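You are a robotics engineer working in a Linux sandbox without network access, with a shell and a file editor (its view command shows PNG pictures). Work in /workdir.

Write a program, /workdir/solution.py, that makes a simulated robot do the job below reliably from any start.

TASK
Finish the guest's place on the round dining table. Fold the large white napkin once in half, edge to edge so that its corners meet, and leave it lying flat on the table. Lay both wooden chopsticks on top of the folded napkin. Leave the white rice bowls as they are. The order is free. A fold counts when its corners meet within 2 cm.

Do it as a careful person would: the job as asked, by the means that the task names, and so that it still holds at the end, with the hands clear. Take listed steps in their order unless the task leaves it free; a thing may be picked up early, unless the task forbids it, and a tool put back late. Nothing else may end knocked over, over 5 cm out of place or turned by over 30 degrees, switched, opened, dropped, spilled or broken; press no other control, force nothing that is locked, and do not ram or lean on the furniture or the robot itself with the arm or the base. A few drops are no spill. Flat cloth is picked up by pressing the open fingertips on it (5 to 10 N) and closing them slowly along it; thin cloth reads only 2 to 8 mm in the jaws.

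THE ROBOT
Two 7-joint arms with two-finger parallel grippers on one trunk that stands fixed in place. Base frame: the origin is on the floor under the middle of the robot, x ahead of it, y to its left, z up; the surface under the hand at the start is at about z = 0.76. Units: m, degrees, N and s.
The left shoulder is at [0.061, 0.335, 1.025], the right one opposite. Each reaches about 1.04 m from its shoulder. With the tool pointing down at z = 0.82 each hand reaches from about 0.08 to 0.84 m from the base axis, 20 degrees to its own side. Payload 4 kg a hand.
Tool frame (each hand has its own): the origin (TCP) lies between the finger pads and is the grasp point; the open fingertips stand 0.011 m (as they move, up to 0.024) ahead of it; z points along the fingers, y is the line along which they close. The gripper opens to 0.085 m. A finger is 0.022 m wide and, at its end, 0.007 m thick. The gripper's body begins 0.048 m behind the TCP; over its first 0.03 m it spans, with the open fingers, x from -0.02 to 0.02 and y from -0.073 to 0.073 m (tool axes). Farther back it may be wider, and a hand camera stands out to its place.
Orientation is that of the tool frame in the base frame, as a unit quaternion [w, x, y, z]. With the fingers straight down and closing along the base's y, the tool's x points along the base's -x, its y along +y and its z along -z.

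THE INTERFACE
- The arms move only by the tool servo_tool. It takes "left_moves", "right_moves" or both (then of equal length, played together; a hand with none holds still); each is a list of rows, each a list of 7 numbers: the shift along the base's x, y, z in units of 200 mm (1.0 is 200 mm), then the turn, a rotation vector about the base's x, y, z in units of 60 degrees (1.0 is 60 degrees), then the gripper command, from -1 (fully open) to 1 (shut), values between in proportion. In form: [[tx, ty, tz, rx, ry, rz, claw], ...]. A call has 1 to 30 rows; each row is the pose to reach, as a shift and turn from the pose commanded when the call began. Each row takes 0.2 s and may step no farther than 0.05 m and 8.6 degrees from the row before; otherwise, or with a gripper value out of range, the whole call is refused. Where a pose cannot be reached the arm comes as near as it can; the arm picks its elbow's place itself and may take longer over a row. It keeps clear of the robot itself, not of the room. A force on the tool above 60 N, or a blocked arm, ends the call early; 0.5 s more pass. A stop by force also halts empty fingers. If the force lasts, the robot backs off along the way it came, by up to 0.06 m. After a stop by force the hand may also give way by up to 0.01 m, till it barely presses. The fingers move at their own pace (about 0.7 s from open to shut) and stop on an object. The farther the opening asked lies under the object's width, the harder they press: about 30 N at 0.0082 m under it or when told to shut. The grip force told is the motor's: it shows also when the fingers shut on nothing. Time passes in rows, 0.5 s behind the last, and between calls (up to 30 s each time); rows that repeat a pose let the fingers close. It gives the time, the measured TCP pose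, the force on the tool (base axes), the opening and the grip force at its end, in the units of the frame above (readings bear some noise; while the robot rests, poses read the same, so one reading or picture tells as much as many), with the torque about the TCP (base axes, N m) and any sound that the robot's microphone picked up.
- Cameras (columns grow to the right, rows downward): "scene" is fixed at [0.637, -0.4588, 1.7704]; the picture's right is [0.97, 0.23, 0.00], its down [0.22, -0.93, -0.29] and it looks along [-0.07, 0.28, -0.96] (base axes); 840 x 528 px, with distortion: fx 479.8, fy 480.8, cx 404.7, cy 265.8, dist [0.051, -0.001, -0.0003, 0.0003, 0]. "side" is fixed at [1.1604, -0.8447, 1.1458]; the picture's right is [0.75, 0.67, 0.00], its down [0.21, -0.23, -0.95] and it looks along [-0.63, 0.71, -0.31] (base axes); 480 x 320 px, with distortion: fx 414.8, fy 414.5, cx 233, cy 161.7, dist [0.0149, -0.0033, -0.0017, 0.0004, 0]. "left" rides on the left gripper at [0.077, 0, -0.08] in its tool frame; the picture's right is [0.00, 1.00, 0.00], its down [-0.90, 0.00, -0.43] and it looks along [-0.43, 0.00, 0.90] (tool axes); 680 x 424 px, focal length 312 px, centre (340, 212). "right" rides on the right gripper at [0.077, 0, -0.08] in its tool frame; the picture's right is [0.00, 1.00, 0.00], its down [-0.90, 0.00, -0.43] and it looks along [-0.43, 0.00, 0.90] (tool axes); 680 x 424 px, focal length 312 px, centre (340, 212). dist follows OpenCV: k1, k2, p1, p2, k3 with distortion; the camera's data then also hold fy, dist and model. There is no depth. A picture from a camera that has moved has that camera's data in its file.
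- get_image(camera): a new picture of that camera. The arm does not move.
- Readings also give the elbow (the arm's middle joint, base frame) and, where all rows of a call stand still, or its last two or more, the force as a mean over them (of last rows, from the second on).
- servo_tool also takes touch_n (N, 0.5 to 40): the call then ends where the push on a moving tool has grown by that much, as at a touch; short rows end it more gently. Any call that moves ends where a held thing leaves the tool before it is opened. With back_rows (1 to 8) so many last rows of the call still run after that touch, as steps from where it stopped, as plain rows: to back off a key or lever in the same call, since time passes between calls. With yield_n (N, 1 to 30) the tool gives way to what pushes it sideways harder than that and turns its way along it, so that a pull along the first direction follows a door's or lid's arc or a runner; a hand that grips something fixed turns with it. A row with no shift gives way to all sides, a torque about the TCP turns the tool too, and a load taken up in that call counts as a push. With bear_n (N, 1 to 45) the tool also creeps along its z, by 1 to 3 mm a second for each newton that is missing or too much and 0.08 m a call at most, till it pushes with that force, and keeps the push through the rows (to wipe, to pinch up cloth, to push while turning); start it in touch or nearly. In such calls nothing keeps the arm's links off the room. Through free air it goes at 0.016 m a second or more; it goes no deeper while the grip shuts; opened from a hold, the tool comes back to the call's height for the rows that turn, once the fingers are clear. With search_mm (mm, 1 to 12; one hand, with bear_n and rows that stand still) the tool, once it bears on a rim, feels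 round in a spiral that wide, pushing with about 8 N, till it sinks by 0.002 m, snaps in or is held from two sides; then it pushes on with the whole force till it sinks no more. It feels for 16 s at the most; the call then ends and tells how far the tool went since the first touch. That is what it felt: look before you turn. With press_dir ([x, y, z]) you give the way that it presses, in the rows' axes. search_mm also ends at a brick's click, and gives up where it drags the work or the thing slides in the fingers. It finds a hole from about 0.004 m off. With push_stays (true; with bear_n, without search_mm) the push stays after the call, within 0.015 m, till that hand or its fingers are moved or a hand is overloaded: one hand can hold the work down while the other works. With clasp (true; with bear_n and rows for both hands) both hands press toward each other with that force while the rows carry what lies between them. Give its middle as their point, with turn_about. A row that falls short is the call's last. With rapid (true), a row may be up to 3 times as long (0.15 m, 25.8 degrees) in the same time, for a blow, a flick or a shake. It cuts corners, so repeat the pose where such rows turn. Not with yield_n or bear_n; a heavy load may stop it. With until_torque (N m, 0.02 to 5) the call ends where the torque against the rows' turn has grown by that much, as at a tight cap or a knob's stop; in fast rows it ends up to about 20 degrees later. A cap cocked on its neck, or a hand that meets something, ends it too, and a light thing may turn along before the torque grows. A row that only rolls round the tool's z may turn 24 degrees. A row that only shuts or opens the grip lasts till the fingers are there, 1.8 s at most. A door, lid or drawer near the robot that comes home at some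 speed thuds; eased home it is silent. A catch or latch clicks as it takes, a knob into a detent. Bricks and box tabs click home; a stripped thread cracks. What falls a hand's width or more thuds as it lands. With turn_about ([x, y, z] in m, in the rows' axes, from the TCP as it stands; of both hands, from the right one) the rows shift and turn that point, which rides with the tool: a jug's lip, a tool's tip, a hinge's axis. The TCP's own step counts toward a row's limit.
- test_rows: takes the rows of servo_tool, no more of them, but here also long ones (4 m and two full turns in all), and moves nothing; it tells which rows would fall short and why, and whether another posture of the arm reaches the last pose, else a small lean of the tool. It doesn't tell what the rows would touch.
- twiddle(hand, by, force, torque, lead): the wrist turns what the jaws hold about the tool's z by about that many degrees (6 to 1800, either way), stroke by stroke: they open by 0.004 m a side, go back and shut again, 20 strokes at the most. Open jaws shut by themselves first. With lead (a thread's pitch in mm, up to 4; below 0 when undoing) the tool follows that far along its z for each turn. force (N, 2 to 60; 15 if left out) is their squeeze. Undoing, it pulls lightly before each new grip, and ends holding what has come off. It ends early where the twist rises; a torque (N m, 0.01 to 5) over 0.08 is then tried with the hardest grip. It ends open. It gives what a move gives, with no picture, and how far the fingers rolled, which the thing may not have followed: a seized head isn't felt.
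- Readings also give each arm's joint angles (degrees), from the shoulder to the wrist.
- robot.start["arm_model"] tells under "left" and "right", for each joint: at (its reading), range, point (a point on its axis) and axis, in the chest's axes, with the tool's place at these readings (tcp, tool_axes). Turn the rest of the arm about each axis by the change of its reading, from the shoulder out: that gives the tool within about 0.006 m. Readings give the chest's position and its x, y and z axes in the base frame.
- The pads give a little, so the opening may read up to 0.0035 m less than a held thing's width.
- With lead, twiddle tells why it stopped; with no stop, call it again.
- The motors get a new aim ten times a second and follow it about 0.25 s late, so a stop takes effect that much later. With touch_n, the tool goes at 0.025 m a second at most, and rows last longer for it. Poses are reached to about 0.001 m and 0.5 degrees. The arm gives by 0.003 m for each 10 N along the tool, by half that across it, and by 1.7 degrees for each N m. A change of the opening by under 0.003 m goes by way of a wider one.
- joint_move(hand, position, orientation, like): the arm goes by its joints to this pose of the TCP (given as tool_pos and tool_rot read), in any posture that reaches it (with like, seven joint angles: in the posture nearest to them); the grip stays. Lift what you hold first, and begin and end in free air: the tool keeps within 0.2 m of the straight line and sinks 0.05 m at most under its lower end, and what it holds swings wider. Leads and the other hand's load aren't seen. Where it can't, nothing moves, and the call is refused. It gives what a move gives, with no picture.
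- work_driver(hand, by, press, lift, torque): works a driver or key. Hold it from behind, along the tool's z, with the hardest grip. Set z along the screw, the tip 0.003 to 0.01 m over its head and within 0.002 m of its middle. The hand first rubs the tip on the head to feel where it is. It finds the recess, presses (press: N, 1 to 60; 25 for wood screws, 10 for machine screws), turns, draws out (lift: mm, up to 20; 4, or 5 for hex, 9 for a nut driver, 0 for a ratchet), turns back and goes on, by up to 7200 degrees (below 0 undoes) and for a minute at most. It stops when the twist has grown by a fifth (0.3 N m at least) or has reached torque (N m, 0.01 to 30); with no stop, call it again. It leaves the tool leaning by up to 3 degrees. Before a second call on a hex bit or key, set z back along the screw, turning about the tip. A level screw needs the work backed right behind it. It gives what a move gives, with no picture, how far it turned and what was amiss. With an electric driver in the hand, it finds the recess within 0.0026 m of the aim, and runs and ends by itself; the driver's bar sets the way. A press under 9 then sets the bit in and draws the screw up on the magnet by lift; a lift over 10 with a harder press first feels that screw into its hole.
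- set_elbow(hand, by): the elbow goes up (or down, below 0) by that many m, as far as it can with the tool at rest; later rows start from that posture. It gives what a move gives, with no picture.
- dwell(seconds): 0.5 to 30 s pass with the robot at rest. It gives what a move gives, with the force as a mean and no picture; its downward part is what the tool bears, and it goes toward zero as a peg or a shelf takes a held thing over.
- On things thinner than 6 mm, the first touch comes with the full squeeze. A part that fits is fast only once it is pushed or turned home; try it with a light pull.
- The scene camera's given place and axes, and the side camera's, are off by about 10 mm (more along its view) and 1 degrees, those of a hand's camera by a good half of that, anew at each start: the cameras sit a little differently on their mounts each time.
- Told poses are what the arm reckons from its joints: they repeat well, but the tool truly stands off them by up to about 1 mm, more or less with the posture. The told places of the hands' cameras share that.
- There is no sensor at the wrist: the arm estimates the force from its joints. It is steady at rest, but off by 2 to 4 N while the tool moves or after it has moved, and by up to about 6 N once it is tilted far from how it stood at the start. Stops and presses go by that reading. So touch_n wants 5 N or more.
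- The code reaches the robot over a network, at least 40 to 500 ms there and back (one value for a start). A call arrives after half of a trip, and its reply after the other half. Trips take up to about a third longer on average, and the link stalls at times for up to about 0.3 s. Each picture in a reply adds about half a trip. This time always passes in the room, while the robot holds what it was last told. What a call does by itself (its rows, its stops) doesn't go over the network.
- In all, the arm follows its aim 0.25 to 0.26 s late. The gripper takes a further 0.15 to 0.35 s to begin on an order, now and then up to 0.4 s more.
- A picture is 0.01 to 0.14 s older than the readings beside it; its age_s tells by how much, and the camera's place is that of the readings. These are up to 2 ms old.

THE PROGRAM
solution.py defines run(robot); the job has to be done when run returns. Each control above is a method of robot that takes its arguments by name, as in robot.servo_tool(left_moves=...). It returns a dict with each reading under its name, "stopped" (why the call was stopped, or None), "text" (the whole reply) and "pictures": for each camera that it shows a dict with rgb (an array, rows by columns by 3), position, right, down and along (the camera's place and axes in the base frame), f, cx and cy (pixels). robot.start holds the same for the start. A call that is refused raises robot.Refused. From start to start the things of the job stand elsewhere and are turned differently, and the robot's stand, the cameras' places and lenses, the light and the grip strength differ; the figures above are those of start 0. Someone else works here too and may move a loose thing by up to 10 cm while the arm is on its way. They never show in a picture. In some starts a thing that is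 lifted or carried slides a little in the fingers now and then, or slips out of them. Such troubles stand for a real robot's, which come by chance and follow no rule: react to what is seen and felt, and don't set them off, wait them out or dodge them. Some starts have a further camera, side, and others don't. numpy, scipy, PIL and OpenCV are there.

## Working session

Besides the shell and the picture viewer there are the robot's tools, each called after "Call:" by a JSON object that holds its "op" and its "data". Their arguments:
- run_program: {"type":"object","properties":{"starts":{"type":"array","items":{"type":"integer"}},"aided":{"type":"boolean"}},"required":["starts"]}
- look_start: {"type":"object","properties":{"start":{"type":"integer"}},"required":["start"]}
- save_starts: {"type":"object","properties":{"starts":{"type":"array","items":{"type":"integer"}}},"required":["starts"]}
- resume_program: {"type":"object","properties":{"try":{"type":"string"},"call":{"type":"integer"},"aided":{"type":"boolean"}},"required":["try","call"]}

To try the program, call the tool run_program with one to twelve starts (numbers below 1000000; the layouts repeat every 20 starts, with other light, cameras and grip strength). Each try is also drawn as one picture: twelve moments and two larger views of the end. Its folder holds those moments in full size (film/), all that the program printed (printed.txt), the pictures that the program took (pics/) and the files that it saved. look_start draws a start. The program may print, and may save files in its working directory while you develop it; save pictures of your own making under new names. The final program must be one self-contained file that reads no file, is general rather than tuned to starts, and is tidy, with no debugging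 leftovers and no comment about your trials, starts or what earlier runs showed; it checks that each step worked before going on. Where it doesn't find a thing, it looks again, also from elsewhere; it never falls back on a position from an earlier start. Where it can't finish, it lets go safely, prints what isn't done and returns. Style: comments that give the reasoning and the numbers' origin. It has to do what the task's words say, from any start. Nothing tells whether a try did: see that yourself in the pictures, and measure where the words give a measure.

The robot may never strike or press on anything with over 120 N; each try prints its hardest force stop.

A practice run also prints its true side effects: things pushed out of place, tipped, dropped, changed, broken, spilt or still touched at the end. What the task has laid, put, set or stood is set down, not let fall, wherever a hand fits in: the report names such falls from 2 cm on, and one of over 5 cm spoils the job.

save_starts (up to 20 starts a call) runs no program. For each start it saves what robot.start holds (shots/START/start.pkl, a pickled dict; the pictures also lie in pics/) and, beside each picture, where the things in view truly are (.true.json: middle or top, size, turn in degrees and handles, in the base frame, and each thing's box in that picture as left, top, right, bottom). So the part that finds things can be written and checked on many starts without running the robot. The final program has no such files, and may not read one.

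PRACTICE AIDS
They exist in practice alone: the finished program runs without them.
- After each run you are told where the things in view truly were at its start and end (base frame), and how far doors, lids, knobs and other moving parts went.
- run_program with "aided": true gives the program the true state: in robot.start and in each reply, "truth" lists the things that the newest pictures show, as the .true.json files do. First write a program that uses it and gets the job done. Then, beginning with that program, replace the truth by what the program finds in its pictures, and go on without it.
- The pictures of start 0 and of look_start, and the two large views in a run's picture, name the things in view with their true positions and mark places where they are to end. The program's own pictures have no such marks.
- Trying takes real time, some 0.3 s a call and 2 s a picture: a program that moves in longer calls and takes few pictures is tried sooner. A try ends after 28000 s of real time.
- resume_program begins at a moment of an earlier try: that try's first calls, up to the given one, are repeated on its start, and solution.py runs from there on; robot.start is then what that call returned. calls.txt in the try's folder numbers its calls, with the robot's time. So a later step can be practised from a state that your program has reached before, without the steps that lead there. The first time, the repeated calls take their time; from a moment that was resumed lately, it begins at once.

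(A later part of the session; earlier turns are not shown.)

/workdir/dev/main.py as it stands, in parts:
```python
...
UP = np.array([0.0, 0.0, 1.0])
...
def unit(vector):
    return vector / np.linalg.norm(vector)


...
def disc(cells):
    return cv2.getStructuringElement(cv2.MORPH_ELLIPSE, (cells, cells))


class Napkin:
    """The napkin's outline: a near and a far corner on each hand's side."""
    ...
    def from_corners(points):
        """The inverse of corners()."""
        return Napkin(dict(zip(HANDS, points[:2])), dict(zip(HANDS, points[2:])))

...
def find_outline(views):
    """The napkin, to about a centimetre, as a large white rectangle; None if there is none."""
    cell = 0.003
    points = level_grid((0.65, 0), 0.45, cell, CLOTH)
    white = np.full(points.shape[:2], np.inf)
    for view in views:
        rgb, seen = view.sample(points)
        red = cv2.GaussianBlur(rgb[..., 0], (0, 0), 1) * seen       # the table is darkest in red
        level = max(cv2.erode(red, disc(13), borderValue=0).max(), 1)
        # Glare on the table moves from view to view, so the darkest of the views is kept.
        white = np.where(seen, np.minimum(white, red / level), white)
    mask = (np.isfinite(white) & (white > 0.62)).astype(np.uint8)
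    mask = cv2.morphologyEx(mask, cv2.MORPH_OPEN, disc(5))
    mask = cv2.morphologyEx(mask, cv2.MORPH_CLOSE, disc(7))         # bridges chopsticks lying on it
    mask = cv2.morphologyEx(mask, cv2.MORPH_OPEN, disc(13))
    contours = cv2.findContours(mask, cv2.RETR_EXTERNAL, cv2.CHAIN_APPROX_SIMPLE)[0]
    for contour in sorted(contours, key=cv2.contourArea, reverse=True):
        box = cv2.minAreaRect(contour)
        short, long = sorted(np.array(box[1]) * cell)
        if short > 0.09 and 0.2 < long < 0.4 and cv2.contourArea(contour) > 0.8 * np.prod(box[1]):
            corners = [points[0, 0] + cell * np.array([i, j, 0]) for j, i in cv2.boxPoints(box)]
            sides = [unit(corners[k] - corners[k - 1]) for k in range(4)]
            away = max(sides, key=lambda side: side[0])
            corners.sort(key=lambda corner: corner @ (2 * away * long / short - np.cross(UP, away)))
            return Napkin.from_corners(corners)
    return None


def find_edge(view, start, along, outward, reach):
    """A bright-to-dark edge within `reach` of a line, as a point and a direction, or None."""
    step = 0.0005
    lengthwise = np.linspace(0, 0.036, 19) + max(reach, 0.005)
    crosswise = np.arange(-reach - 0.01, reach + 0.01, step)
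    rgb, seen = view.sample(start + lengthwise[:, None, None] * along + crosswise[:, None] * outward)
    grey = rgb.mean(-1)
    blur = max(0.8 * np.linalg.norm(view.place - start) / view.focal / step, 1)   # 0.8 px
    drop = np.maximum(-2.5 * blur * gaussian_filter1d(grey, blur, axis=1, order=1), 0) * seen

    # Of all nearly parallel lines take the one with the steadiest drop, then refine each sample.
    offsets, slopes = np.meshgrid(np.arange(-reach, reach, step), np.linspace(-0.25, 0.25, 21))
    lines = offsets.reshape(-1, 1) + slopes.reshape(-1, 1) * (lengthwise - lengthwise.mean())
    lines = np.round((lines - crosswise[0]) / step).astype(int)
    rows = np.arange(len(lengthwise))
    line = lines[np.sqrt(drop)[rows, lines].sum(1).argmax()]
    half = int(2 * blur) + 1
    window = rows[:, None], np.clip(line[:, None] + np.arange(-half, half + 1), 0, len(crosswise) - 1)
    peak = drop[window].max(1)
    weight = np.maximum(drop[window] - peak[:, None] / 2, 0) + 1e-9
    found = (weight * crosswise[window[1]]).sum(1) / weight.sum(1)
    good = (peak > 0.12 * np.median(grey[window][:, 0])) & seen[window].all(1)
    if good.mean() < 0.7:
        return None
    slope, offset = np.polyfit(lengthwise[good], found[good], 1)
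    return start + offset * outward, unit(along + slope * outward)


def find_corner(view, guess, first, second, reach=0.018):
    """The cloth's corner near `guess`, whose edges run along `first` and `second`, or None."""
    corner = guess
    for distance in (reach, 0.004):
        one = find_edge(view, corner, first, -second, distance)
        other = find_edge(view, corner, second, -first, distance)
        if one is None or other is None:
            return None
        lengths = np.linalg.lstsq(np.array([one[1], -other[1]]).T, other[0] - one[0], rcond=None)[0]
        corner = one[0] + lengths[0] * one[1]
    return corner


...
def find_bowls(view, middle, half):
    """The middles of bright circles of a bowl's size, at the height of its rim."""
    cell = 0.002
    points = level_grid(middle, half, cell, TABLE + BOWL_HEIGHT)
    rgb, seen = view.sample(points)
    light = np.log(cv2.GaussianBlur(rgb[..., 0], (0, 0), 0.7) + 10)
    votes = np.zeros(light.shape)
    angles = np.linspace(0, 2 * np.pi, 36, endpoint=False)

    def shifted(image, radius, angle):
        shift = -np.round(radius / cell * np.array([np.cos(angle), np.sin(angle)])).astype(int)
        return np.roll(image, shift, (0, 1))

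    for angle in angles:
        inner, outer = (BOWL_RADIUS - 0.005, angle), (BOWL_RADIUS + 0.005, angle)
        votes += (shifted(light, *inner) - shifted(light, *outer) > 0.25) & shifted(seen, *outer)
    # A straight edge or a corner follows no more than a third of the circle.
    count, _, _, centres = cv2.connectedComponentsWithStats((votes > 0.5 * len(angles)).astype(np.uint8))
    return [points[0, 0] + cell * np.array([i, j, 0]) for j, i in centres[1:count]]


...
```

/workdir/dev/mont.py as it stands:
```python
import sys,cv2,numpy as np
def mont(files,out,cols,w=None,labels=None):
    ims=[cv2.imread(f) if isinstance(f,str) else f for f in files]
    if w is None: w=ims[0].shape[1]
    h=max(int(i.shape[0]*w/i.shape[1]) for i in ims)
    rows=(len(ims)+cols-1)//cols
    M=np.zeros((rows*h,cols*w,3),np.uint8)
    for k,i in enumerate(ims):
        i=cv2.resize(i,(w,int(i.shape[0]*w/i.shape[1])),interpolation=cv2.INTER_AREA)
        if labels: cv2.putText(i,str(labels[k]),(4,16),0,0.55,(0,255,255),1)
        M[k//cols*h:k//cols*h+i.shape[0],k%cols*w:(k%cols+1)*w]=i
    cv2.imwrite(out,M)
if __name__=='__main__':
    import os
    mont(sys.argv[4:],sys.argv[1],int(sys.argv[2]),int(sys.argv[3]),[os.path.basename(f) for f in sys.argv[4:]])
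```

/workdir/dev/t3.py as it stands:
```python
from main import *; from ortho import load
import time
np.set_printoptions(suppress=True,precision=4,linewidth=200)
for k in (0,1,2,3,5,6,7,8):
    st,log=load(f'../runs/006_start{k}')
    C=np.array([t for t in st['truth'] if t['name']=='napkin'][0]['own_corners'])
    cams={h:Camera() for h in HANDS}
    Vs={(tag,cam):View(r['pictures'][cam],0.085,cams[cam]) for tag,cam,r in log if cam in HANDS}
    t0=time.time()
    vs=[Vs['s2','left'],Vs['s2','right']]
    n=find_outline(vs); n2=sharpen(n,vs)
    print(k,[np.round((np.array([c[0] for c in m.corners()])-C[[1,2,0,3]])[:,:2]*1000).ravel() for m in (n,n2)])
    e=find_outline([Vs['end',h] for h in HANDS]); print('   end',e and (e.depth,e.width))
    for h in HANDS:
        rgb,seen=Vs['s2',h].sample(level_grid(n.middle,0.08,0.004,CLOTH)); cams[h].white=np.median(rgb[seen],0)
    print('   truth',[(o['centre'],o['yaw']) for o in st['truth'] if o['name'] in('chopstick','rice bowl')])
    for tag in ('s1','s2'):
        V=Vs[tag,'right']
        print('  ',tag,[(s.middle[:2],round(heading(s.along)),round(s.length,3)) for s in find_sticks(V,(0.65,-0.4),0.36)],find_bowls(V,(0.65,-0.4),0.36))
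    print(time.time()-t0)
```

View /workdir/dev/m1.png

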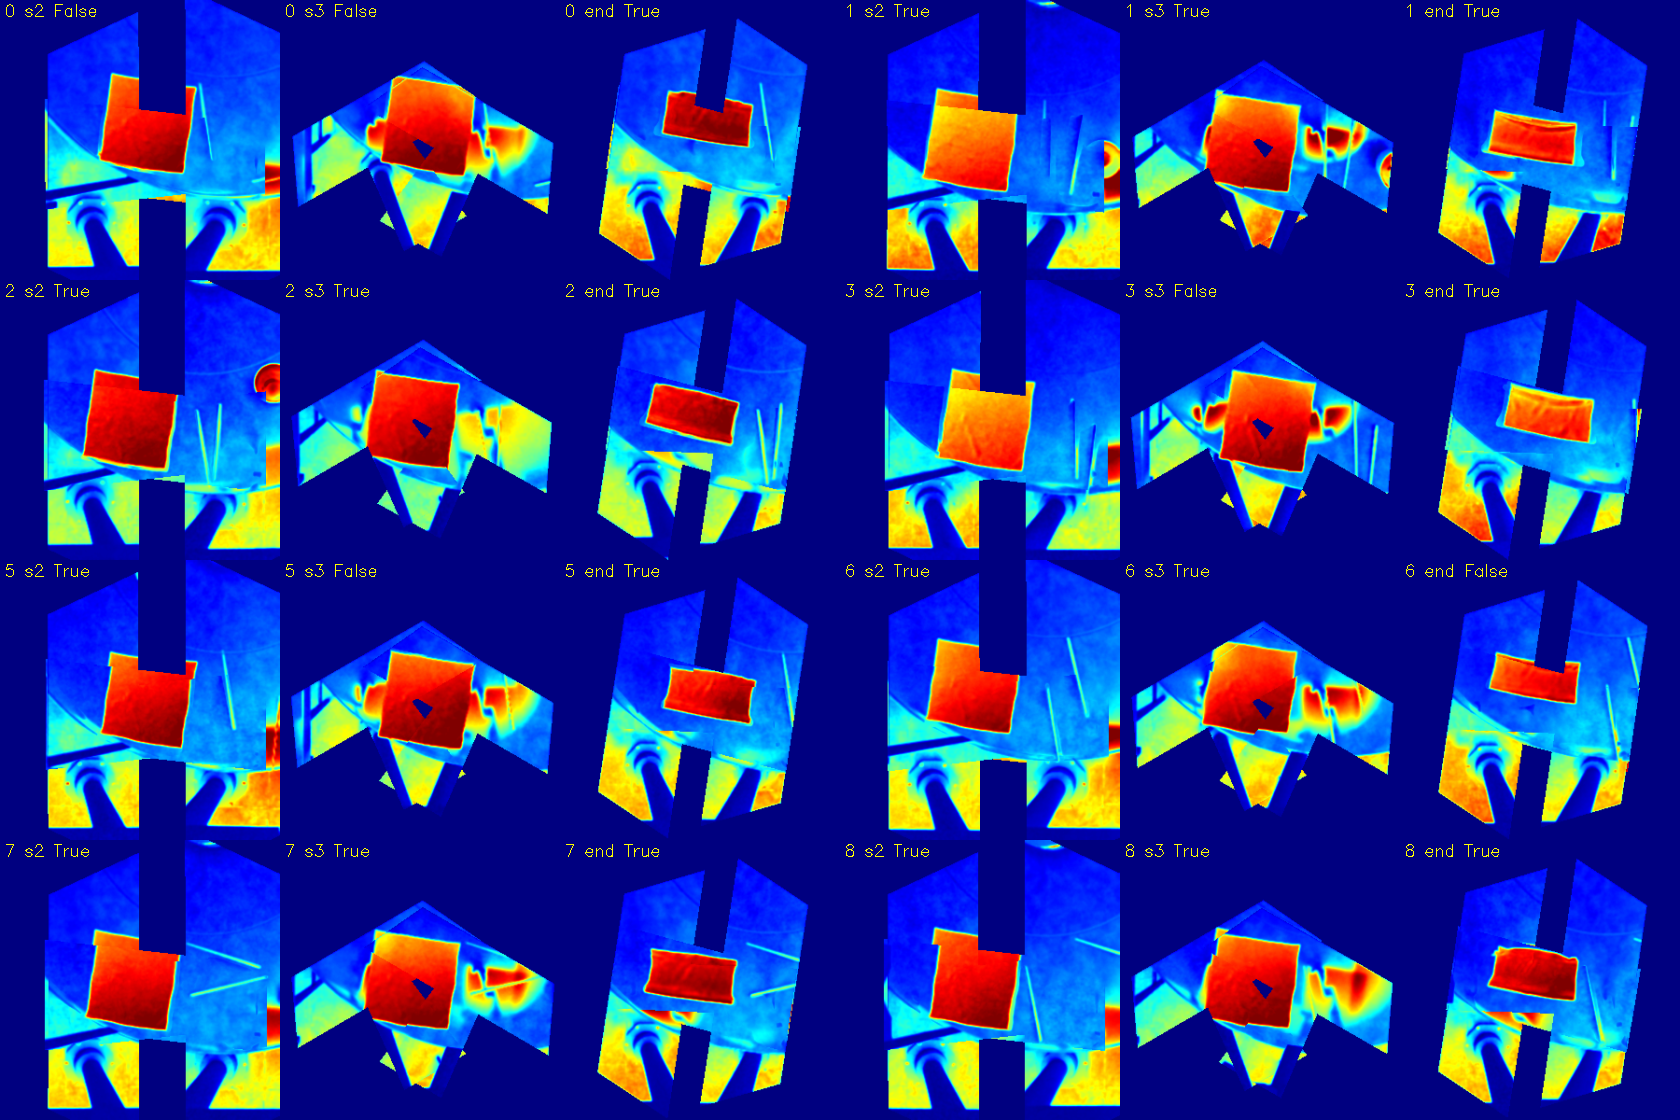

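```bash
cd /workdir/dev && python - <<'E'
s=open('main.py').read()
a=s.index("    mask = (np.isfinite(white) & (white > 0.62))"); b=s.index("def find_edge")
s=s[:a]+'''    best, best_fill = None, 0.8
    for threshold in (0.5, 0.58, 0.66, 0.74):
        mask = (np.isfinite(white) & (white > threshold)).astype(np.uint8)
        mask = cv2.morphologyEx(mask, cv2.MORPH_OPEN, disc(5))
        mask = cv2.morphologyEx(mask, cv2.MORPH_CLOSE, disc(7))     # bridges chopsticks lying on it
        mask = cv2.morphologyEx(mask, cv2.MORPH_OPEN, disc(11))     # parts it from glare and floor
        for contour in cv2.findContours(mask, cv2.RETR_EXTERNAL, cv2.CHAIN_APPROX_SIMPLE)[0]:
            box = cv2.minAreaRect(contour)
            short, long = sorted(np.array(box[1]) * cell)
            if short < 0.09 or not 0.2 < long < 0.4:
                continue
            inside = cv2.drawContours(np.zeros_like(mask), [contour], 0, 1, cv2.FILLED)
            around = white[cv2.dilate(inside, disc(13)) > cv2.dilate(inside, disc(7))]
            fill = cv2.contourArea(contour) / np.prod(box[1])
            if fill > best_fill and np.mean(around < threshold) > 0.85:
                best, best_fill = box, fill
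    if best is None:
        return None
    corners = [points[0, 0] + cell * np.array([i, j, 0]) for j, i in cv2.boxPoints(best)]
    away = max((unit(corners[k] - corners[k - 1]) for k in range(4)), key=lambda side: side[0])
    return Napkin.from_corners(sorted(corners, key=lambda corner: corner @ (10 * away - np.cross(UP, away))))


'''+s[b:]
open('main.py','w').write(s)
E
sed -i "s/vs=\[Vs\['s2','left'\],Vs\['s2','right'\]\]/vs=[Vs['s2','left'],Vs['s2','right'],Vs['s3','left']]/" t3.py; python t3.py; cat main.py wrap.py > ../solution.py
```

```text
0 [array([-2., -1., -1., -0., -5., -5., -5., -3.]), array([-3., -5., -2., -2.,  5., -0., -5., -3.])]
   end None
   truth [([0.538, -0.482, 0.763], 104.0), ([0.704, -0.211, 0.763], 8.0), ([0.64, -0.56, 0.789], 180.0)]
   s1 [(array([ 0.5363, -0.4841]), -76, np.float64(0.254)), (array([ 0.6405, -0.2162]), 6, np.float64(0.123))] [array([ 0.6391, -0.5639,  0.819 ])]
   s2 [(array([ 0.704 , -0.2122]), 8, np.float64(0.255))] [array([ 0.5348, -0.3565,  0.819 ]), array([ 0.5335, -0.3485,  0.819 ])]
0.28641438484191895
1 [array([ -8.,   2., -10.,   2.,  -0.,  -7.,  -4.,  -6.]), array([ -6.,   4.,  -3., -13.,   2.,  -1.,  -4.,  -6.])]
   end ({'left': np.float64(0.13366000732963237), 'right': np.float64(0.13366000732963237)}, np.float64(0.27229670097966413))
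   truth [([0.654, -0.211, 0.763], -2.0), ([0.603, -0.285, 0.763], 171.0), ([0.59, -0.401, 0.789], 180.0)]
   s1 [(array([ 0.6117, -0.2055]), -2, np.float64(0.173)), (array([ 0.5824, -0.2785]), -8, np.float64(0.215))] [array([ 0.5853, -0.3996,  0.819 ])]
   s2 [(array([ 0.65  , -0.2073]), -2, np.float64(0.249)), (array([ 0.5999, -0.2815]), -8, np.float64(0.25))] [array([ 0.5863, -0.3976,  0.819 ])]
0.26291418075561523
2 [array([1., 5., 2., 4., 2., 1., 1., 1.]), array([ 3.,  3.,  8.,  7.,  1., -2.,  1.,  1.])]
   end ({'left': np.float64(0.1389728243266206), 'right': np.float64(0.13897284653141975)}, np.float64(0.2743077613844933))
   truth [([0.574, -0.255, 0.763], 176.0), ([0.557, -0.208, 0.763], -171.0), ([0.743, -0.43, 0.789], 180.0)]
   s1 [(array([ 0.5698, -0.2523]), -2, np.float64(0.245)), (array([ 0.5549, -0.2051]), 10, np.float64(0.252))] [array([ 0.7396, -0.4317,  0.819 ])]
   s2 [(array([ 0.5743, -0.2541]), -3, np.float64(0.251)), (array([ 0.5577, -0.2068]), 10, np.float64(0.251))] [array([ 0.4973, -0.3187,  0.819 ]), array([ 0.5  , -0.332,  0.819]), array([ 0.7436, -0.4278,  0.819 ])]
0.23514294624328613
3 [array([-8.,  2., -6.,  2., -1., -3., -2., -2.]), array([-5., -0., -1.,  1.,  1., -3., -2., -2.])]
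   end ({'left': np.float64(0.13997641149533477), 'right': np.float64(0.1399763890060872)}, np.float64(0.27827982988814276))
   truth [([0.509, -0.355, 0.763], 174.0), ([0.587, -0.303, 0.763], -178.0), ([0.59, -0.641, 0.789], 180.0)]
   s1 [(array([ 0.5766, -0.2996]), 2, np.float64(0.228)), (array([ 0.5269, -0.3534]), -5, np.float64(0.22)), (array([ 0.644 , -0.2903]), 3, np.float64(0.093))] [array([ 0.5913, -0.6412,  0.819 ])]
   s2 [(array([ 0.5893, -0.3028]), 2, np.float64(0.254)), (array([ 0.5082, -0.3561]), -6, np.float64(0.255))] [array([ 0.5089, -0.3228,  0.819 ]), array([ 0.5213, -0.431 ,  0.819 ])]
0.23319149017333984
5 [array([  4.,  -5.,   7.,   3., -11.,  -7., -10.,   2.]), array([ -1.,   3.,   9.,  -3.,  -2.,   3., -10.,   2.])]
   end ({'left': np.float64(0.14677555936416622), 'right': np.float64(0.1467755368451713)}, np.float64(0.276378049104146))
   truth [([0.534, -0.44, 0.763], 175.0), ([0.679, -0.285, 0.763], 10.0), ([0.59, -0.539, 0.789], -180.0)]
   s1 [(array([ 0.5405, -0.4416]), -5, np.float64(0.25)), (array([ 0.627 , -0.2995]), 9, np.float64(0.127))] [array([ 0.5936, -0.5406,  0.819 ])]
   s2 [(array([ 0.5375, -0.4394]), -6, np.float64(0.25)), (array([ 0.6832, -0.2871]), 9, np.float64(0.249))] [array([ 0.5081, -0.3405,  0.819 ]), array([ 0.506, -0.334,  0.819]), array([ 0.514, -0.432,  0.819])]
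0.22841954231262207
6 [array([ -2.,  -7.,  -0., -10., -17.,  -8., -17., -10.]), array([-10.,  -7.,  -8.,  -7., -12.,  -6., -11.,   9.])]
   end None
   truth [([0.573, -0.229, 0.763], 9.0), ([0.725, -0.306, 0.763], -166.0), ([0.64, -0.576, 0.789], 180.0)]
   s1 [(array([ 0.5752, -0.2364]), 7, np.float64(0.246)), (array([ 0.6475, -0.3346]), 13, np.float64(0.081))] [array([ 0.6408, -0.583 ,  0.819 ])]
   s2 [(array([ 0.7272, -0.3134]), 13, np.float64(0.248)), (array([ 0.5751, -0.2351]), 8, np.float64(0.251))] [array([ 0.53 , -0.346,  0.819])]
0.23479104042053223
7 [array([-7., -4., -3.,  0., -4., -6., -2., -1.]), array([-3., -7., -1.,  4.,  2.,  2., -2., -1.])]
   end ({'left': np.float64(0.1429350814283628), 'right': np.float64(0.1429351041157693)}, np.float64(0.27397538721120074))
   truth [([0.727, -0.266, 0.763], 72.0), ([0.629, -0.285, 0.763], -76.0), ([0.59, -0.496, 0.789], -180.0)]
   s1 [(array([ 0.6282, -0.289 ]), -76, np.float64(0.251))] [array([ 0.5897, -0.5012,  0.819 ])]
   s2 [(array([ 0.6292, -0.2888]), -76, np.float64(0.251)), (array([ 0.7268, -0.2716]), 72, np.float64(0.248))] [array([ 0.514, -0.43 ,  0.819])]
0.23139500617980957
8 [array([ -4., -17.,  -1.,  -2.,  -1., -23.,   0.,  -7.]), array([ -4., -20.,  -1.,  -0.,  -1., -23.,   0.,  -7.])]
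   end ({'left': np.float64(0.14476319905675916), 'right': np.float64(0.14476319905675916)}, np.float64(0.27180023041270557))
   truth [([0.744, -0.425, 0.763], 71.0), ([0.573, -0.167, 0.763], 11.0), ([0.59, -0.63, 0.789], 180.0)]
   s1 [(array([ 0.5703, -0.1801]), 11, np.float64(0.242)), (array([ 0.7318, -0.4515]), 72, np.float64(0.196))] [array([ 0.5885, -0.6299,  0.819 ])]
   s2 [(array([ 0.5725, -0.174 ]), 11, np.float64(0.243)), (array([ 0.7531, -0.3891]), 72, np.float64(0.17))] [array([ 0.518, -0.43 ,  0.819])]
0.23789572715759277
```

```bash
cd /workdir/dev && sed -i 's/def find_corner(view, guess, first, second, reach=0.018)/def find_corner(view, guess, first, second, reach=0.026)/; s/votes > 0.5 \* len(angles)/votes > 0.7 * len(angles)/' main.py && python t3.py | grep -A0 -e 's[12] ' | sed 's/.*\] \[/[/' | head -20; cat main.py wrap.py > ../solution.py
```

```text
[array([ 0.6391, -0.5636,  0.819 ])]
[]
--
[array([ 0.5856, -0.3988,  0.819 ])]
[]
--
[array([ 0.7407, -0.4318,  0.819 ])]
[]
--
[]
[array([ 0.511, -0.326,  0.819])]
--
[array([ 0.5936, -0.5408,  0.819 ])]
[]
--
[array([ 0.6408, -0.5832,  0.819 ])]
[]
--
[array([ 0.5895, -0.5011,  0.819 ])]
[]
```

Call:
{"op": "run_program", "data": {"starts": [0,9], "aided": true}}

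```text
start 0: the program ran to its end; ended at 147 s after 95 calls; force stops 0; side effects: none; picture: runs/009_start0/film.png
truly, at the start (base frame, m): napkin middle [0.695, -0.024, 0.76], its own corners [[0.858, 0.09, 0.761], [0.581, 0.131, 0.763], [0.536, -0.138, 0.761], [0.815, -0.18, 0.761]], 96% lying open; dining table top [0.72, -0.1, 0.76], turned 180.0 degrees; chopstick middle [0.538, -0.482, 0.763], turned 104.0 degrees; chopstick middle [0.704, -0.211, 0.763], turned 8.0 degrees; rice bowl middle [0.64, -0.56, 0.789], turned 180.0 degrees
truly, at the end (base frame, m): napkin middle [0.706, -0.031, 0.762], its own corners [[0.799, 0.088, 0.761], [0.791, 0.104, 0.762], [0.758, -0.173, 0.768], [0.747, -0.179, 0.761]], 51% lying open; dining table top [0.72, -0.1, 0.76], turned 180.0 degrees; chopstick middle [0.693, -0.034, 0.772], turned 82.0 degrees; chopstick middle [0.697, -0.031, 0.765], turned -99.0 degrees; rice bowl middle [0.64, -0.56, 0.789], turned 179.0 degrees

start 9: the program ran to its end; ended at 158 s after 97 calls; force stops 0; side effects: none; picture: runs/009_start9/film.png
truly, at the start (base frame, m): napkin middle [0.645, -0.024, 0.76], its own corners [[0.808, 0.09, 0.761], [0.531, 0.131, 0.763], [0.486, -0.138, 0.761], [0.765, -0.18, 0.761]], 96% lying open; dining table top [0.67, -0.1, 0.76], turned -180.0 degrees; chopstick middle [0.68, -0.562, 0.763], turned 87.0 degrees; chopstick middle [0.656, -0.273, 0.763], turned -14.0 degrees; rice bowl middle [0.59, -0.597, 0.789], turned -180.0 degrees
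truly, at the end (base frame, m): napkin middle [0.656, -0.035, 0.762], its own corners [[0.748, 0.089, 0.761], [0.751, 0.088, 0.762], [0.698, -0.183, 0.769], [0.698, -0.179, 0.761]], 50% lying open; dining table top [0.67, -0.1, 0.76], turned -180.0 degrees; chopstick middle [0.678, -0.042, 0.765], turned 79.0 degrees; chopstick middle [0.642, -0.038, 0.765], turned -101.0 degrees; rice bowl middle [0.59, -0.597, 0.789], turned -180.0 degrees
```

```bash
cd /workdir && cat runs/009_start0/out.txt | cut -c1-230
```

```text
  1 run/take_posture                  t 13 l [479.7, 299.9, 1084.0] Fz -1 w 85.3 g 0
  2 run/take_posture                  t 18 r [479.9, -299.8, 1084.6] Fz -2 w 85.3 g 0
  3 travel/move                       t 19 l [520.4, 150.0, 1114.1] Fz 0 w 85.3 g 0 r [520.2, -149.9, 1113.8] Fz -1 w 85.3 g 0
  4 look_for_napkin/look              left
  5 look_for_napkin/look              right
  6 travel/move                       t 24 l [757.3, 78.2, 1014.2] Fz 2 w 85.3 g 0 r [725.1, -143.2, 1014.4] Fz -2 w 85.3 g 0
  7 calibrate/look                    left
  8 calibrate/look                    right
  9 travel/move                       t 26 l [733.5, 91.2, 934.2] Fz -0 w 85.3 g 0 r [698.5, -148.3, 934.5] Fz -1 w 85.3 g 0
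 10 calibrate/look                    left
 11 calibrate/look                    right
 12 travel/move                       t 29 l [714.0, 94.1, 955.1] Fz -0 w 85.3 g 0 r [678.7, -143.7, 955.3] Fz -1 w 85.3 g 0
 13 calibrate/look                    left
 14 calibrate/look                    right
 15 travel/move                       t 32 l [579.5, 120.7, 843.5] Fz 1 w 50.5 g 0 r [543.4, -126.5, 842.9] Fz -0 w 50.0 g 0 | top 0.763 L [-280    0    2] R [-282    0    0]
 16 pinch_corners/look                left
 17 pinch_corners/look                right
 18 travel/move                       t 35 l [580.9, 116.2, 804.2] Fz 0 w 24.5 g 0 r [541.7, -127.1, 805.6] Fz -1 w 24.5 g 0 | top 0.763 L [-280    0    2] R [-282    0    0]
 19 pinch_corners/move                t 37 l [581.4, 115.9, 788.2] Fz 0 w 24.5 g 0 r [542.7, -127.7, 788.1] Fz 2 w 24.0 g 0 | top 0.763 L [-280    0    2] R [-282    0    0]
 20 pinch_corners/grip                t 38 l [582.2, 115.9, 784.7] Fz 6 w 24.5 g 0 r [543.2, -127.4, 784.6] Fz 7 w 24.5 g 0 | top 0.763 L [-279    0    2] R [-281    0    0]
 21 pinch_corners/grip                t 43 l [583.5, 115.7, 785.2] Fz 7 w 1.3 g 30 r [544.9, -127.3, 784.9] Fz 8 w 1.5 g 29 | top 0.768 L [-270    5    5] R [-272    0   -1]
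 22 pinch_corners/move                t 44 l [578.5, 116.7, 790.9] Fz -2 w 1.3 g 30 r [540.2, -127.3, 791.3] Fz -1 w 1.5 g 30 | top 0.774 L [-272    4   11] R [-274   -2    6]
 23 carried/move                      t 46 l [637.6, 108.0, 899.8] Fz -0 w 1.3 g 29 r [599.0, -136.6, 900.1] Fz -1 w 1.5 g 30 | top 0.883 L [-163   -7  120] R [-153    8  115]
 24 follow_far_corners/look           left
 25 follow_far_corners/look           right
 26 carried/move                      t 49 l [677.2, 103.3, 895.1] Fz -1 w 1.3 g 30 r [639.8, -142.1, 893.9] Fz 0 w 1.5 g 30 | top 0.877 L [-123   -9  115] R [-111   10  109]
 27 follow_far_corners/look           left
 28 follow_far_corners/look           right
 29 carried/move                      t 50 l [720.8, 96.8, 869.4] Fz 1 w 1.3 g 30 r [685.0, -147.8, 869.9] Fz -1 w 1.5 g 30 | top 0.853 L [-77  -9  90] R [-66  10  85]
 30 follow_far_corners/look           left
 31 follow_far_corners/look           right
 32 carried/move                      t 53 l [754.7, 91.5, 823.6] Fz -0 w 1.3 g 30 r [720.8, -153.4, 823.7] Fz 0 w 1.5 g 30 | top 0.807 L [-42  -8  44] R [-29  10  38]
 33 follow_far_corners/look           left
 34 follow_far_corners/look           right
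 35 carried/move                      t 54 l [773.7, 89.5, 796.0] Fz -1 w 1.3 g 30 r [739.7, -156.3, 792.3] Fz 1 w 1.5 g 30 | top 0.778 L [-22  -9  16] R [-10  10   7]
 36 carry_over/grip                   t 56 l [773.7, 89.1, 796.8] Fz 0 w 35.2 g 0 r [739.5, -156.5, 792.0] Fz 1 w 34.8 g 0 | top 0.773 L [ -9 -16   2] R [ 2  8 10]
 37 carry_over/move                   t 59 l [811.4, 83.0, 792.0] Fz 0 w 35.2 g 0 r [781.4, -163.4, 789.5] Fz -0 w 34.8 g 0 | top 0.773 L [ -9 -16   2] R [14  7  4]
 38 travel/move                       t 62 l [808.5, 83.1, 833.4] Fz -0 w 35.2 g 0 r [781.4, -164.0, 811.1] Fz -1 w 34.8 g 0 | top 0.773 L [ -9 -16   2] R [10  8  7]
 39 travel/move                       t 63 l [808.5, 83.2, 833.4] Fz -1 w 35.2 g 0 r [779.7, -164.4, 835.1] Fz -2 w 34.8 g 0
 40 travel/move                       t 67 l [520.8, 150.4, 1113.3] Fz -1 w 85.3 g 0 r [520.1, -149.9, 1113.3] Fz 0 w 85.3 g 0
 41 look_for_napkin/look              left
 42 look_for_napkin/look              right
gaps {'left': np.float64(0.0103), 'right': np.float64(0.0109)} 0.005504610897186457
 43 travel/move                       t 69 l [519.5, 150.4, 1115.2] Fz -2 w 85.3 g 0 r [520.1, -149.8, 1114.5] Fz 0 w 85.3 g 0
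 44 look_for_napkin/look              left
 45 look_for_napkin/look              right
laid []
 46 travel/move                       t 72 l [479.5, 299.7, 1083.6] Fz -2 w 85.3 g 0 r [559.4, -360.4, 1114.0] Fz 1 w 85.3 g 0
 47 look_for_loose_stick/look         right
 48 travel/move                       t 76 r [749.2, -203.5, 1023.6] Fz -1 w 85.3 g 0
 49 study_stick/look                  right
studied (Stick(middle=array([ 0.7032, -0.2127,  0.763 ]), along=array([ 0.9898,  0.1424, -0.    ]), length=np.float64(0.25350093535518226)), [], [])
offset -4.163336342344337e-17
 50 travel/move                       t 79 r [704.0, -213.3, 858.0] Fz -0 w 85.3 g 0
 51 pick_stick/look                   right
 52 pick_stick/grip                   t 81 r [703.9, -213.3, 857.9] Fz -0 w 24.5 g 0
 53 travel/move                       t 82 r [702.8, -212.6, 803.6] Fz 1 w 24.5 g 0
 54 pick_stick/move                   t 84 r [703.3, -212.4, 783.6] Fz 2 w 24.5 g 0 STOP stopped in row 1 (right hand): the force on the tool changed by as muc
 55 travel/move                       t 85 r [703.5, -212.2, 785.8] Fz 0 w 24.5 g 0
 56 pick_stick/grip                   t 87 r [703.5, -212.3, 785.8] Fz 1 w 7.3 g 30
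 57 lay_stick/move                    t 92 r [694.2, -30.5, 825.8] Fz -1 w 7.3 g 30
 58 lay_stick/move                    t 95 r [694.7, -31.0, 789.2] Fz 0 w 7.3 g 30
 59 lay_stick/grip                    t 96 r [694.5, -31.0, 789.0] Fz 0 w 16.0 g 0
 60 travel/move                       t 98 r [694.5, -30.9, 834.7] Fz -1 w 16.0 g 0
 61 travel/move                       t 99 r [694.7, -30.8, 903.9] Fz -0 w 16.0 g 0
 62 travel/move                       t 101 l [519.6, 149.7, 1113.3] Fz 1 w 85.3 g 0 r [519.6, -150.5, 1113.9] Fz -1 w 85.3 g 0
 63 look_for_napkin/look              left
 64 look_for_napkin/look              right
laid []
 65 travel/move                       t 104 l [480.1, 299.9, 1085.3] Fz -1 w 85.3 g 0 r [560.3, -359.7, 1113.1] Fz -2 w 85.3 g 0
 66 look_for_loose_stick/look         right
 67 travel/move                       t 106 r [537.2, -478.8, 1024.7] Fz -1 w 85.3 g 0
 68 study_stick/look                  right
studied (Stick(middle=array([ 0.5379, -0.4805,  0.763 ]), along=array([ 0.2374, -0.9714, -0.    ]), length=np.float64(0.24777182348006555)), [], [])
offset -4.163336342344337e-17
 69 travel/move                       t 108 r [538.3, -480.9, 858.0] Fz -1 w 85.3 g 0
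 70 pick_stick/look                   right
 71 pick_stick/grip                   t 110 r [537.9, -481.2, 858.1] Fz -2 w 24.0 g 0
 72 travel/move                       t 111 r [538.8, -480.0, 804.3] Fz 1 w 24.0 g 0
 73 pick_stick/move                   t 113 r [537.6, -480.2, 783.8] Fz 2 w 24.0 g 0 STOP stopped in row 1 (right hand): the force on the tool changed by as muc
 74 travel/move                       t 114 r [537.8, -480.5, 785.7] Fz -1 w 24.0 g 0
 75 pick_stick/grip                   t 116 r [537.8, -480.5, 785.7] Fz -1 w 6.7 g 30
 76 lay_stick/move                    t 121 r [690.9, -30.2, 825.6] Fz -0 w 6.7 g 29
 77 lay_stick/move                    t 124 r [693.2, -30.4, 794.1] Fz -0 w 6.7 g 30 STOP stopped in row 1 (right hand): the force on the tool changed by as muc
 78 lay_stick/grip                    t 126 r [693.1, -30.6, 792.5] Fz -1 w 16.0 g 0
 79 travel/move                       t 127 r [692.9, -30.6, 834.2] Fz -0 w 16.0 g 0
 80 travel/move                       t 128 r [692.8, -31.0, 904.3] Fz -1 w 16.0 g 0
 81 travel/move                       t 130 l [519.7, 149.5, 1113.2] Fz 1 w 85.3 g 0 r [519.7, -150.2, 1113.5] Fz -1 w 85.3 g 0
 82 look_for_napkin/look              left
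 83 look_for_napkin/look              right
laid []
 84 travel/move                       t 133 l [480.1, 300.9, 1085.1] Fz 0 w 85.3 g 0 r [561.1, -360.2, 1113.7] Fz 0 w 85.3 g 0
 85 look_for_loose_stick/look         right
 86 travel/move                       t 135 l [480.7, 300.4, 1084.1] Fz -0 w 85.3 g 0 r [559.3, -559.2, 1114.3] Fz 0 w 85.3 g 0
 87 look_for_loose_stick/look         right
 88 travel/move                       t 138 l [479.2, 299.4, 1083.6] Fz 0 w 85.3 g 0 r [657.8, -259.1, 1113.1] Fz -1 w 85.3 g 0
 89 look_for_loose_stick/look         right
 90 travel/move                       t 141 l [480.2, 300.0, 1083.3] Fz -1 w 85.3 g 0 r [449.8, -451.2, 1115.1] Fz -1 w 85.3 g 0
 91 look_for_loose_stick/look         right
 92 travel/move                       t 144 l [560.0, 359.1, 1115.1] Fz -0 w 85.3 g 0 r [479.9, -301.0, 1084.3] Fz -1 w 85.3 g 0
 93 look_for_loose_stick/look         left
 94 travel/move                       t 147 l [599.4, 559.1, 1113.7] Fz 1 w 85.3 g 0 r [480.6, -299.5, 1083.1] Fz -2 w 85.3 g 0
 95 look_for_loose_stick/look         left
Not done: a chopstick was not found
```

View /workdir/runs/009_start0/film.png

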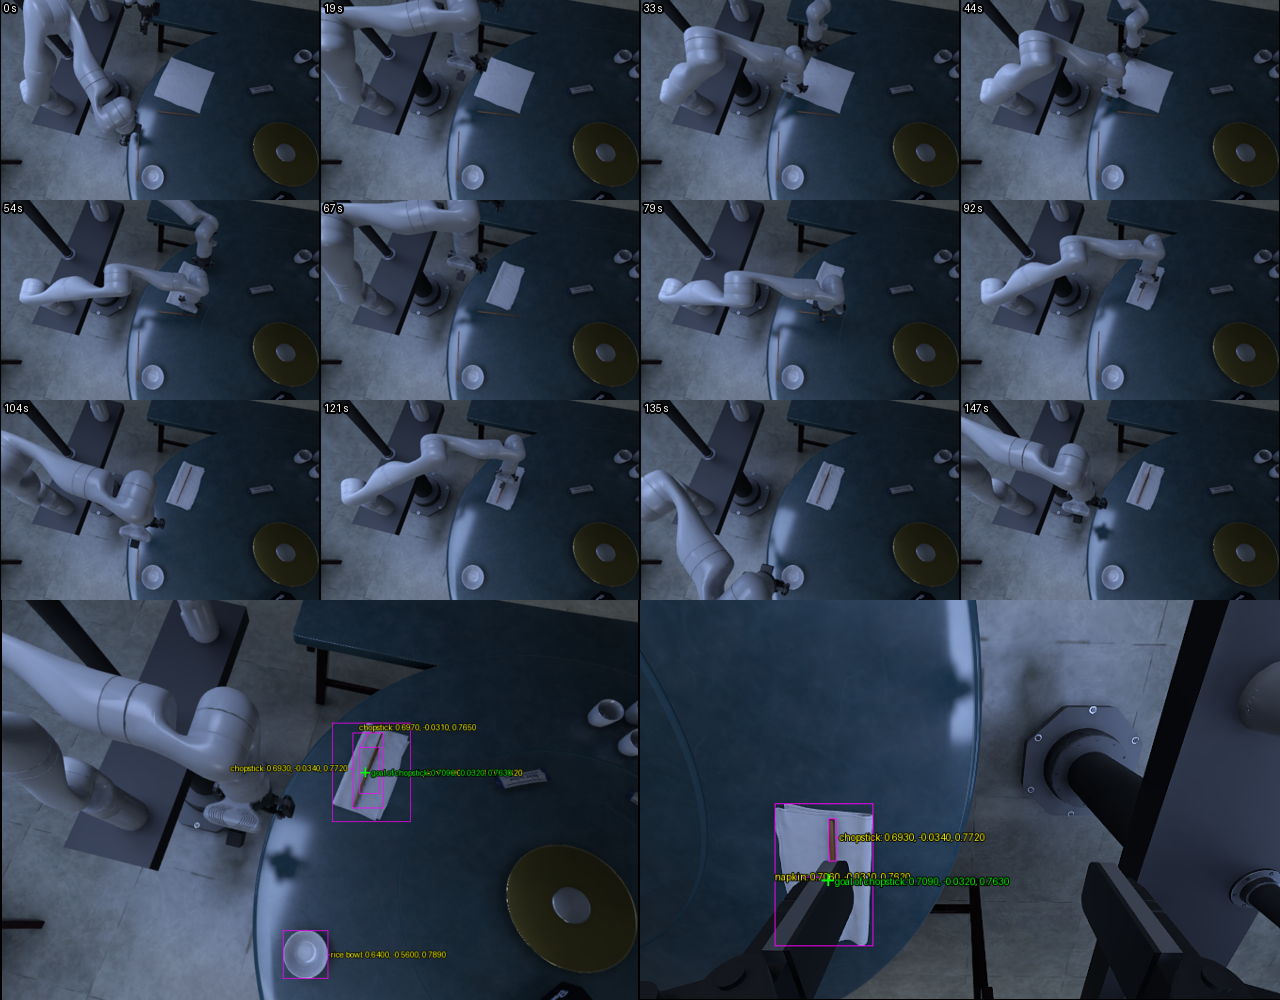

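```bash
cd /workdir/dev && cat > rp.py <<'E'
import pickle,sys,cv2,numpy as np
from mont import mont
def load(d): return pickle.load(open(d+'/log.pkl','rb'))
def pic(log,n):
    name,kw,r,fn=log[n-1]; return r['pictures'][kw['camera']]
def show(d,ns,out='m1.png',cols=3,w=600,box=None):
    st,log=load(d); ims=[]
    for n in ns:
        i=pic(log,n)['rgb'][...,::-1]
        if box: i=i[box[1]:box[1]+box[3],box[0]:box[0]+box[2]]
        i=np.ascontiguousarray(i); ims.append(cv2.convertScaleAbs(i,alpha=235/np.percentile(i,99.5)))
    mont(ims,out,cols,w,[f'{d[-8:]} {n}' for n in ns])
if __name__=='__main__': show('../runs/'+sys.argv[1],[int(a) for a in sys.argv[2:]])
E
python rp.py 009_start0 24 25 28 31 34 33 63 64 70; grep -v look ../runs/009_start9/out.txt | sed -n '7,22p' | cut -c1-220;  grep -e laid -e stud -e offs -e gaps -e done ../runs/009_start9/out.txt
```

```text
 15 travel/move                       t 33 l [528.5, 117.5, 845.2] Fz 0 w 50.4 g 0 r [491.2, -125.2, 843.2] Fz 0 w 50.4 g 0 | top 0.763 L [-280    0    2] R [-282    0    0]
 18 travel/move                       t 35 l [531.5, 117.7, 803.6] Fz 0 w 24.4 g 0 r [491.4, -125.0, 803.9] Fz -1 w 24.4 g 0 | top 0.763 L [-280    0    2] R [-282    0    0]
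 19 pinch_corners/move                t 36 l [530.6, 117.5, 789.1] Fz -1 w 24.4 g 0 r [492.5, -125.0, 789.1] Fz -1 w 24.4 g 0 | top 0.763 L [-280    0    2] R [-281    0    0]
 20 pinch_corners/grip                t 38 l [531.6, 117.1, 784.4] Fz 6 w 24.4 g 1 r [494.1, -124.8, 784.7] Fz 7 w 24.8 g 1 | top 0.763 L [-279    0    2] R [-281    0    0]
 21 pinch_corners/grip                t 43 l [532.5, 117.3, 784.8] Fz 6 w 1.2 g 35 r [494.2, -124.2, 785.5] Fz 8 w 1.6 g 35 | top 0.768 L [-271    5    6] R [-273    0   -1]
 22 pinch_corners/move                t 44 l [529.0, 118.1, 790.7] Fz -1 w 1.2 g 35 r [488.8, -126.1, 790.9] Fz -3 w 1.6 g 35 | top 0.774 L [-272    3   12] R [-274   -2    5]
 23 carried/move                      t 47 l [587.5, 108.5, 900.2] Fz -2 w 1.2 g 34 r [548.1, -134.9, 900.4] Fz 1 w 1.6 g 35 | top 0.883 L [-163   -5  121] R [-153    7  115]
 26 carried/move                      t 49 l [624.9, 94.4, 894.2] Fz -1 w 1.2 g 34 r [585.6, -150.8, 894.9] Fz 1 w 1.6 g 34 | top 0.878 L [-123    3  115] R [-114   -3  109]
 29 carried/move                      t 51 l [668.8, 85.7, 868.2] Fz -1 w 1.2 g 35 r [630.5, -157.7, 869.7] Fz -1 w 1.6 g 35 | top 0.853 L [-78   6  89] R [-69  -3  84]
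 32 carried/move                      t 53 l [706.3, 81.2, 824.5] Fz -1 w 1.2 g 35 r [666.7, -162.5, 824.4] Fz -0 w 1.6 g 35 | top 0.807 L [-40   4  45] R [-32  -3  39]
 35 carried/move                      t 55 l [723.4, 78.4, 791.5] Fz 0 w 1.2 g 35 r [686.7, -166.0, 792.4] Fz -2 w 1.6 g 35 | top 0.786 L [-21   5  13] R [-15  -4   7]
 36 carry_over/grip                   t 57 l [723.4, 78.6, 791.4] Fz -0 w 35.2 g 0 r [686.4, -166.0, 792.1] Fz -2 w 34.8 g 0 | top 0.778 L [-6  3 17] R [-6 -4  7]
 37 carry_over/move                   t 60 l [762.5, 71.7, 790.1] Fz -1 w 35.2 g 0 r [729.6, -173.1, 788.7] Fz -0 w 34.8 g 0 | top 0.772 L [3 1 0] R [ 5 -4  6]
 38 travel/move                       t 62 l [760.6, 72.4, 822.4] Fz -1 w 35.2 g 0 r [729.2, -173.0, 834.3] Fz -1 w 34.8 g 0 | top 0.772 L [3 1 1] R [ 1 -4  8]
 39 travel/move                       t 64 l [758.7, 73.5, 853.2] Fz -0 w 35.2 g 0 r [729.1, -173.1, 884.2] Fz -2 w 34.8 g 0
 40 travel/move                       t 68 l [519.5, 150.1, 1113.5] Fz -1 w 84.8 g 0 r [519.9, -149.7, 1112.9] Fz -1 w 84.8 g 0
gaps {'left': np.float64(-0.006), 'right': np.float64(-0.0028)} 0.003617150806071334
laid []
 49 study_stick/look                  right
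studied (Stick(middle=array([ 0.6532, -0.2723,  0.763 ]), along=array([ 0.9695, -0.245 ,  0.    ]), length=np.float64(0.25357016820973094)), [Stick(middle=array([ 0.6818, -0.5051,  0.763 ]), along=array([ 0.0532,  0.9986, -0.    ]), length=np.float64(0.13394918025084285))], [])
offset -4.163336342344337e-17
laid [Stick(middle=array([ 0.6421, -0.0381,  0.763 ]), along=array([ 0.1976,  0.9803, -0.    ]), length=np.float64(0.24946032604014323))]
 70 study_stick/look                  right
studied (Stick(middle=array([ 0.6791, -0.5615,  0.763 ]), along=array([ 0.0515,  0.9987, -0.    ]), length=np.float64(0.2510172202869867)), [], [array([ 0.5873, -0.5957,  0.819 ])])
offset 0.03999999999999994
laid [Stick(middle=array([ 0.6422, -0.0372,  0.763 ]), along=array([0.1979, 0.9802, 0.    ]), length=np.float64(0.24799005258698445))]
Not done: a chopstick was not found
```

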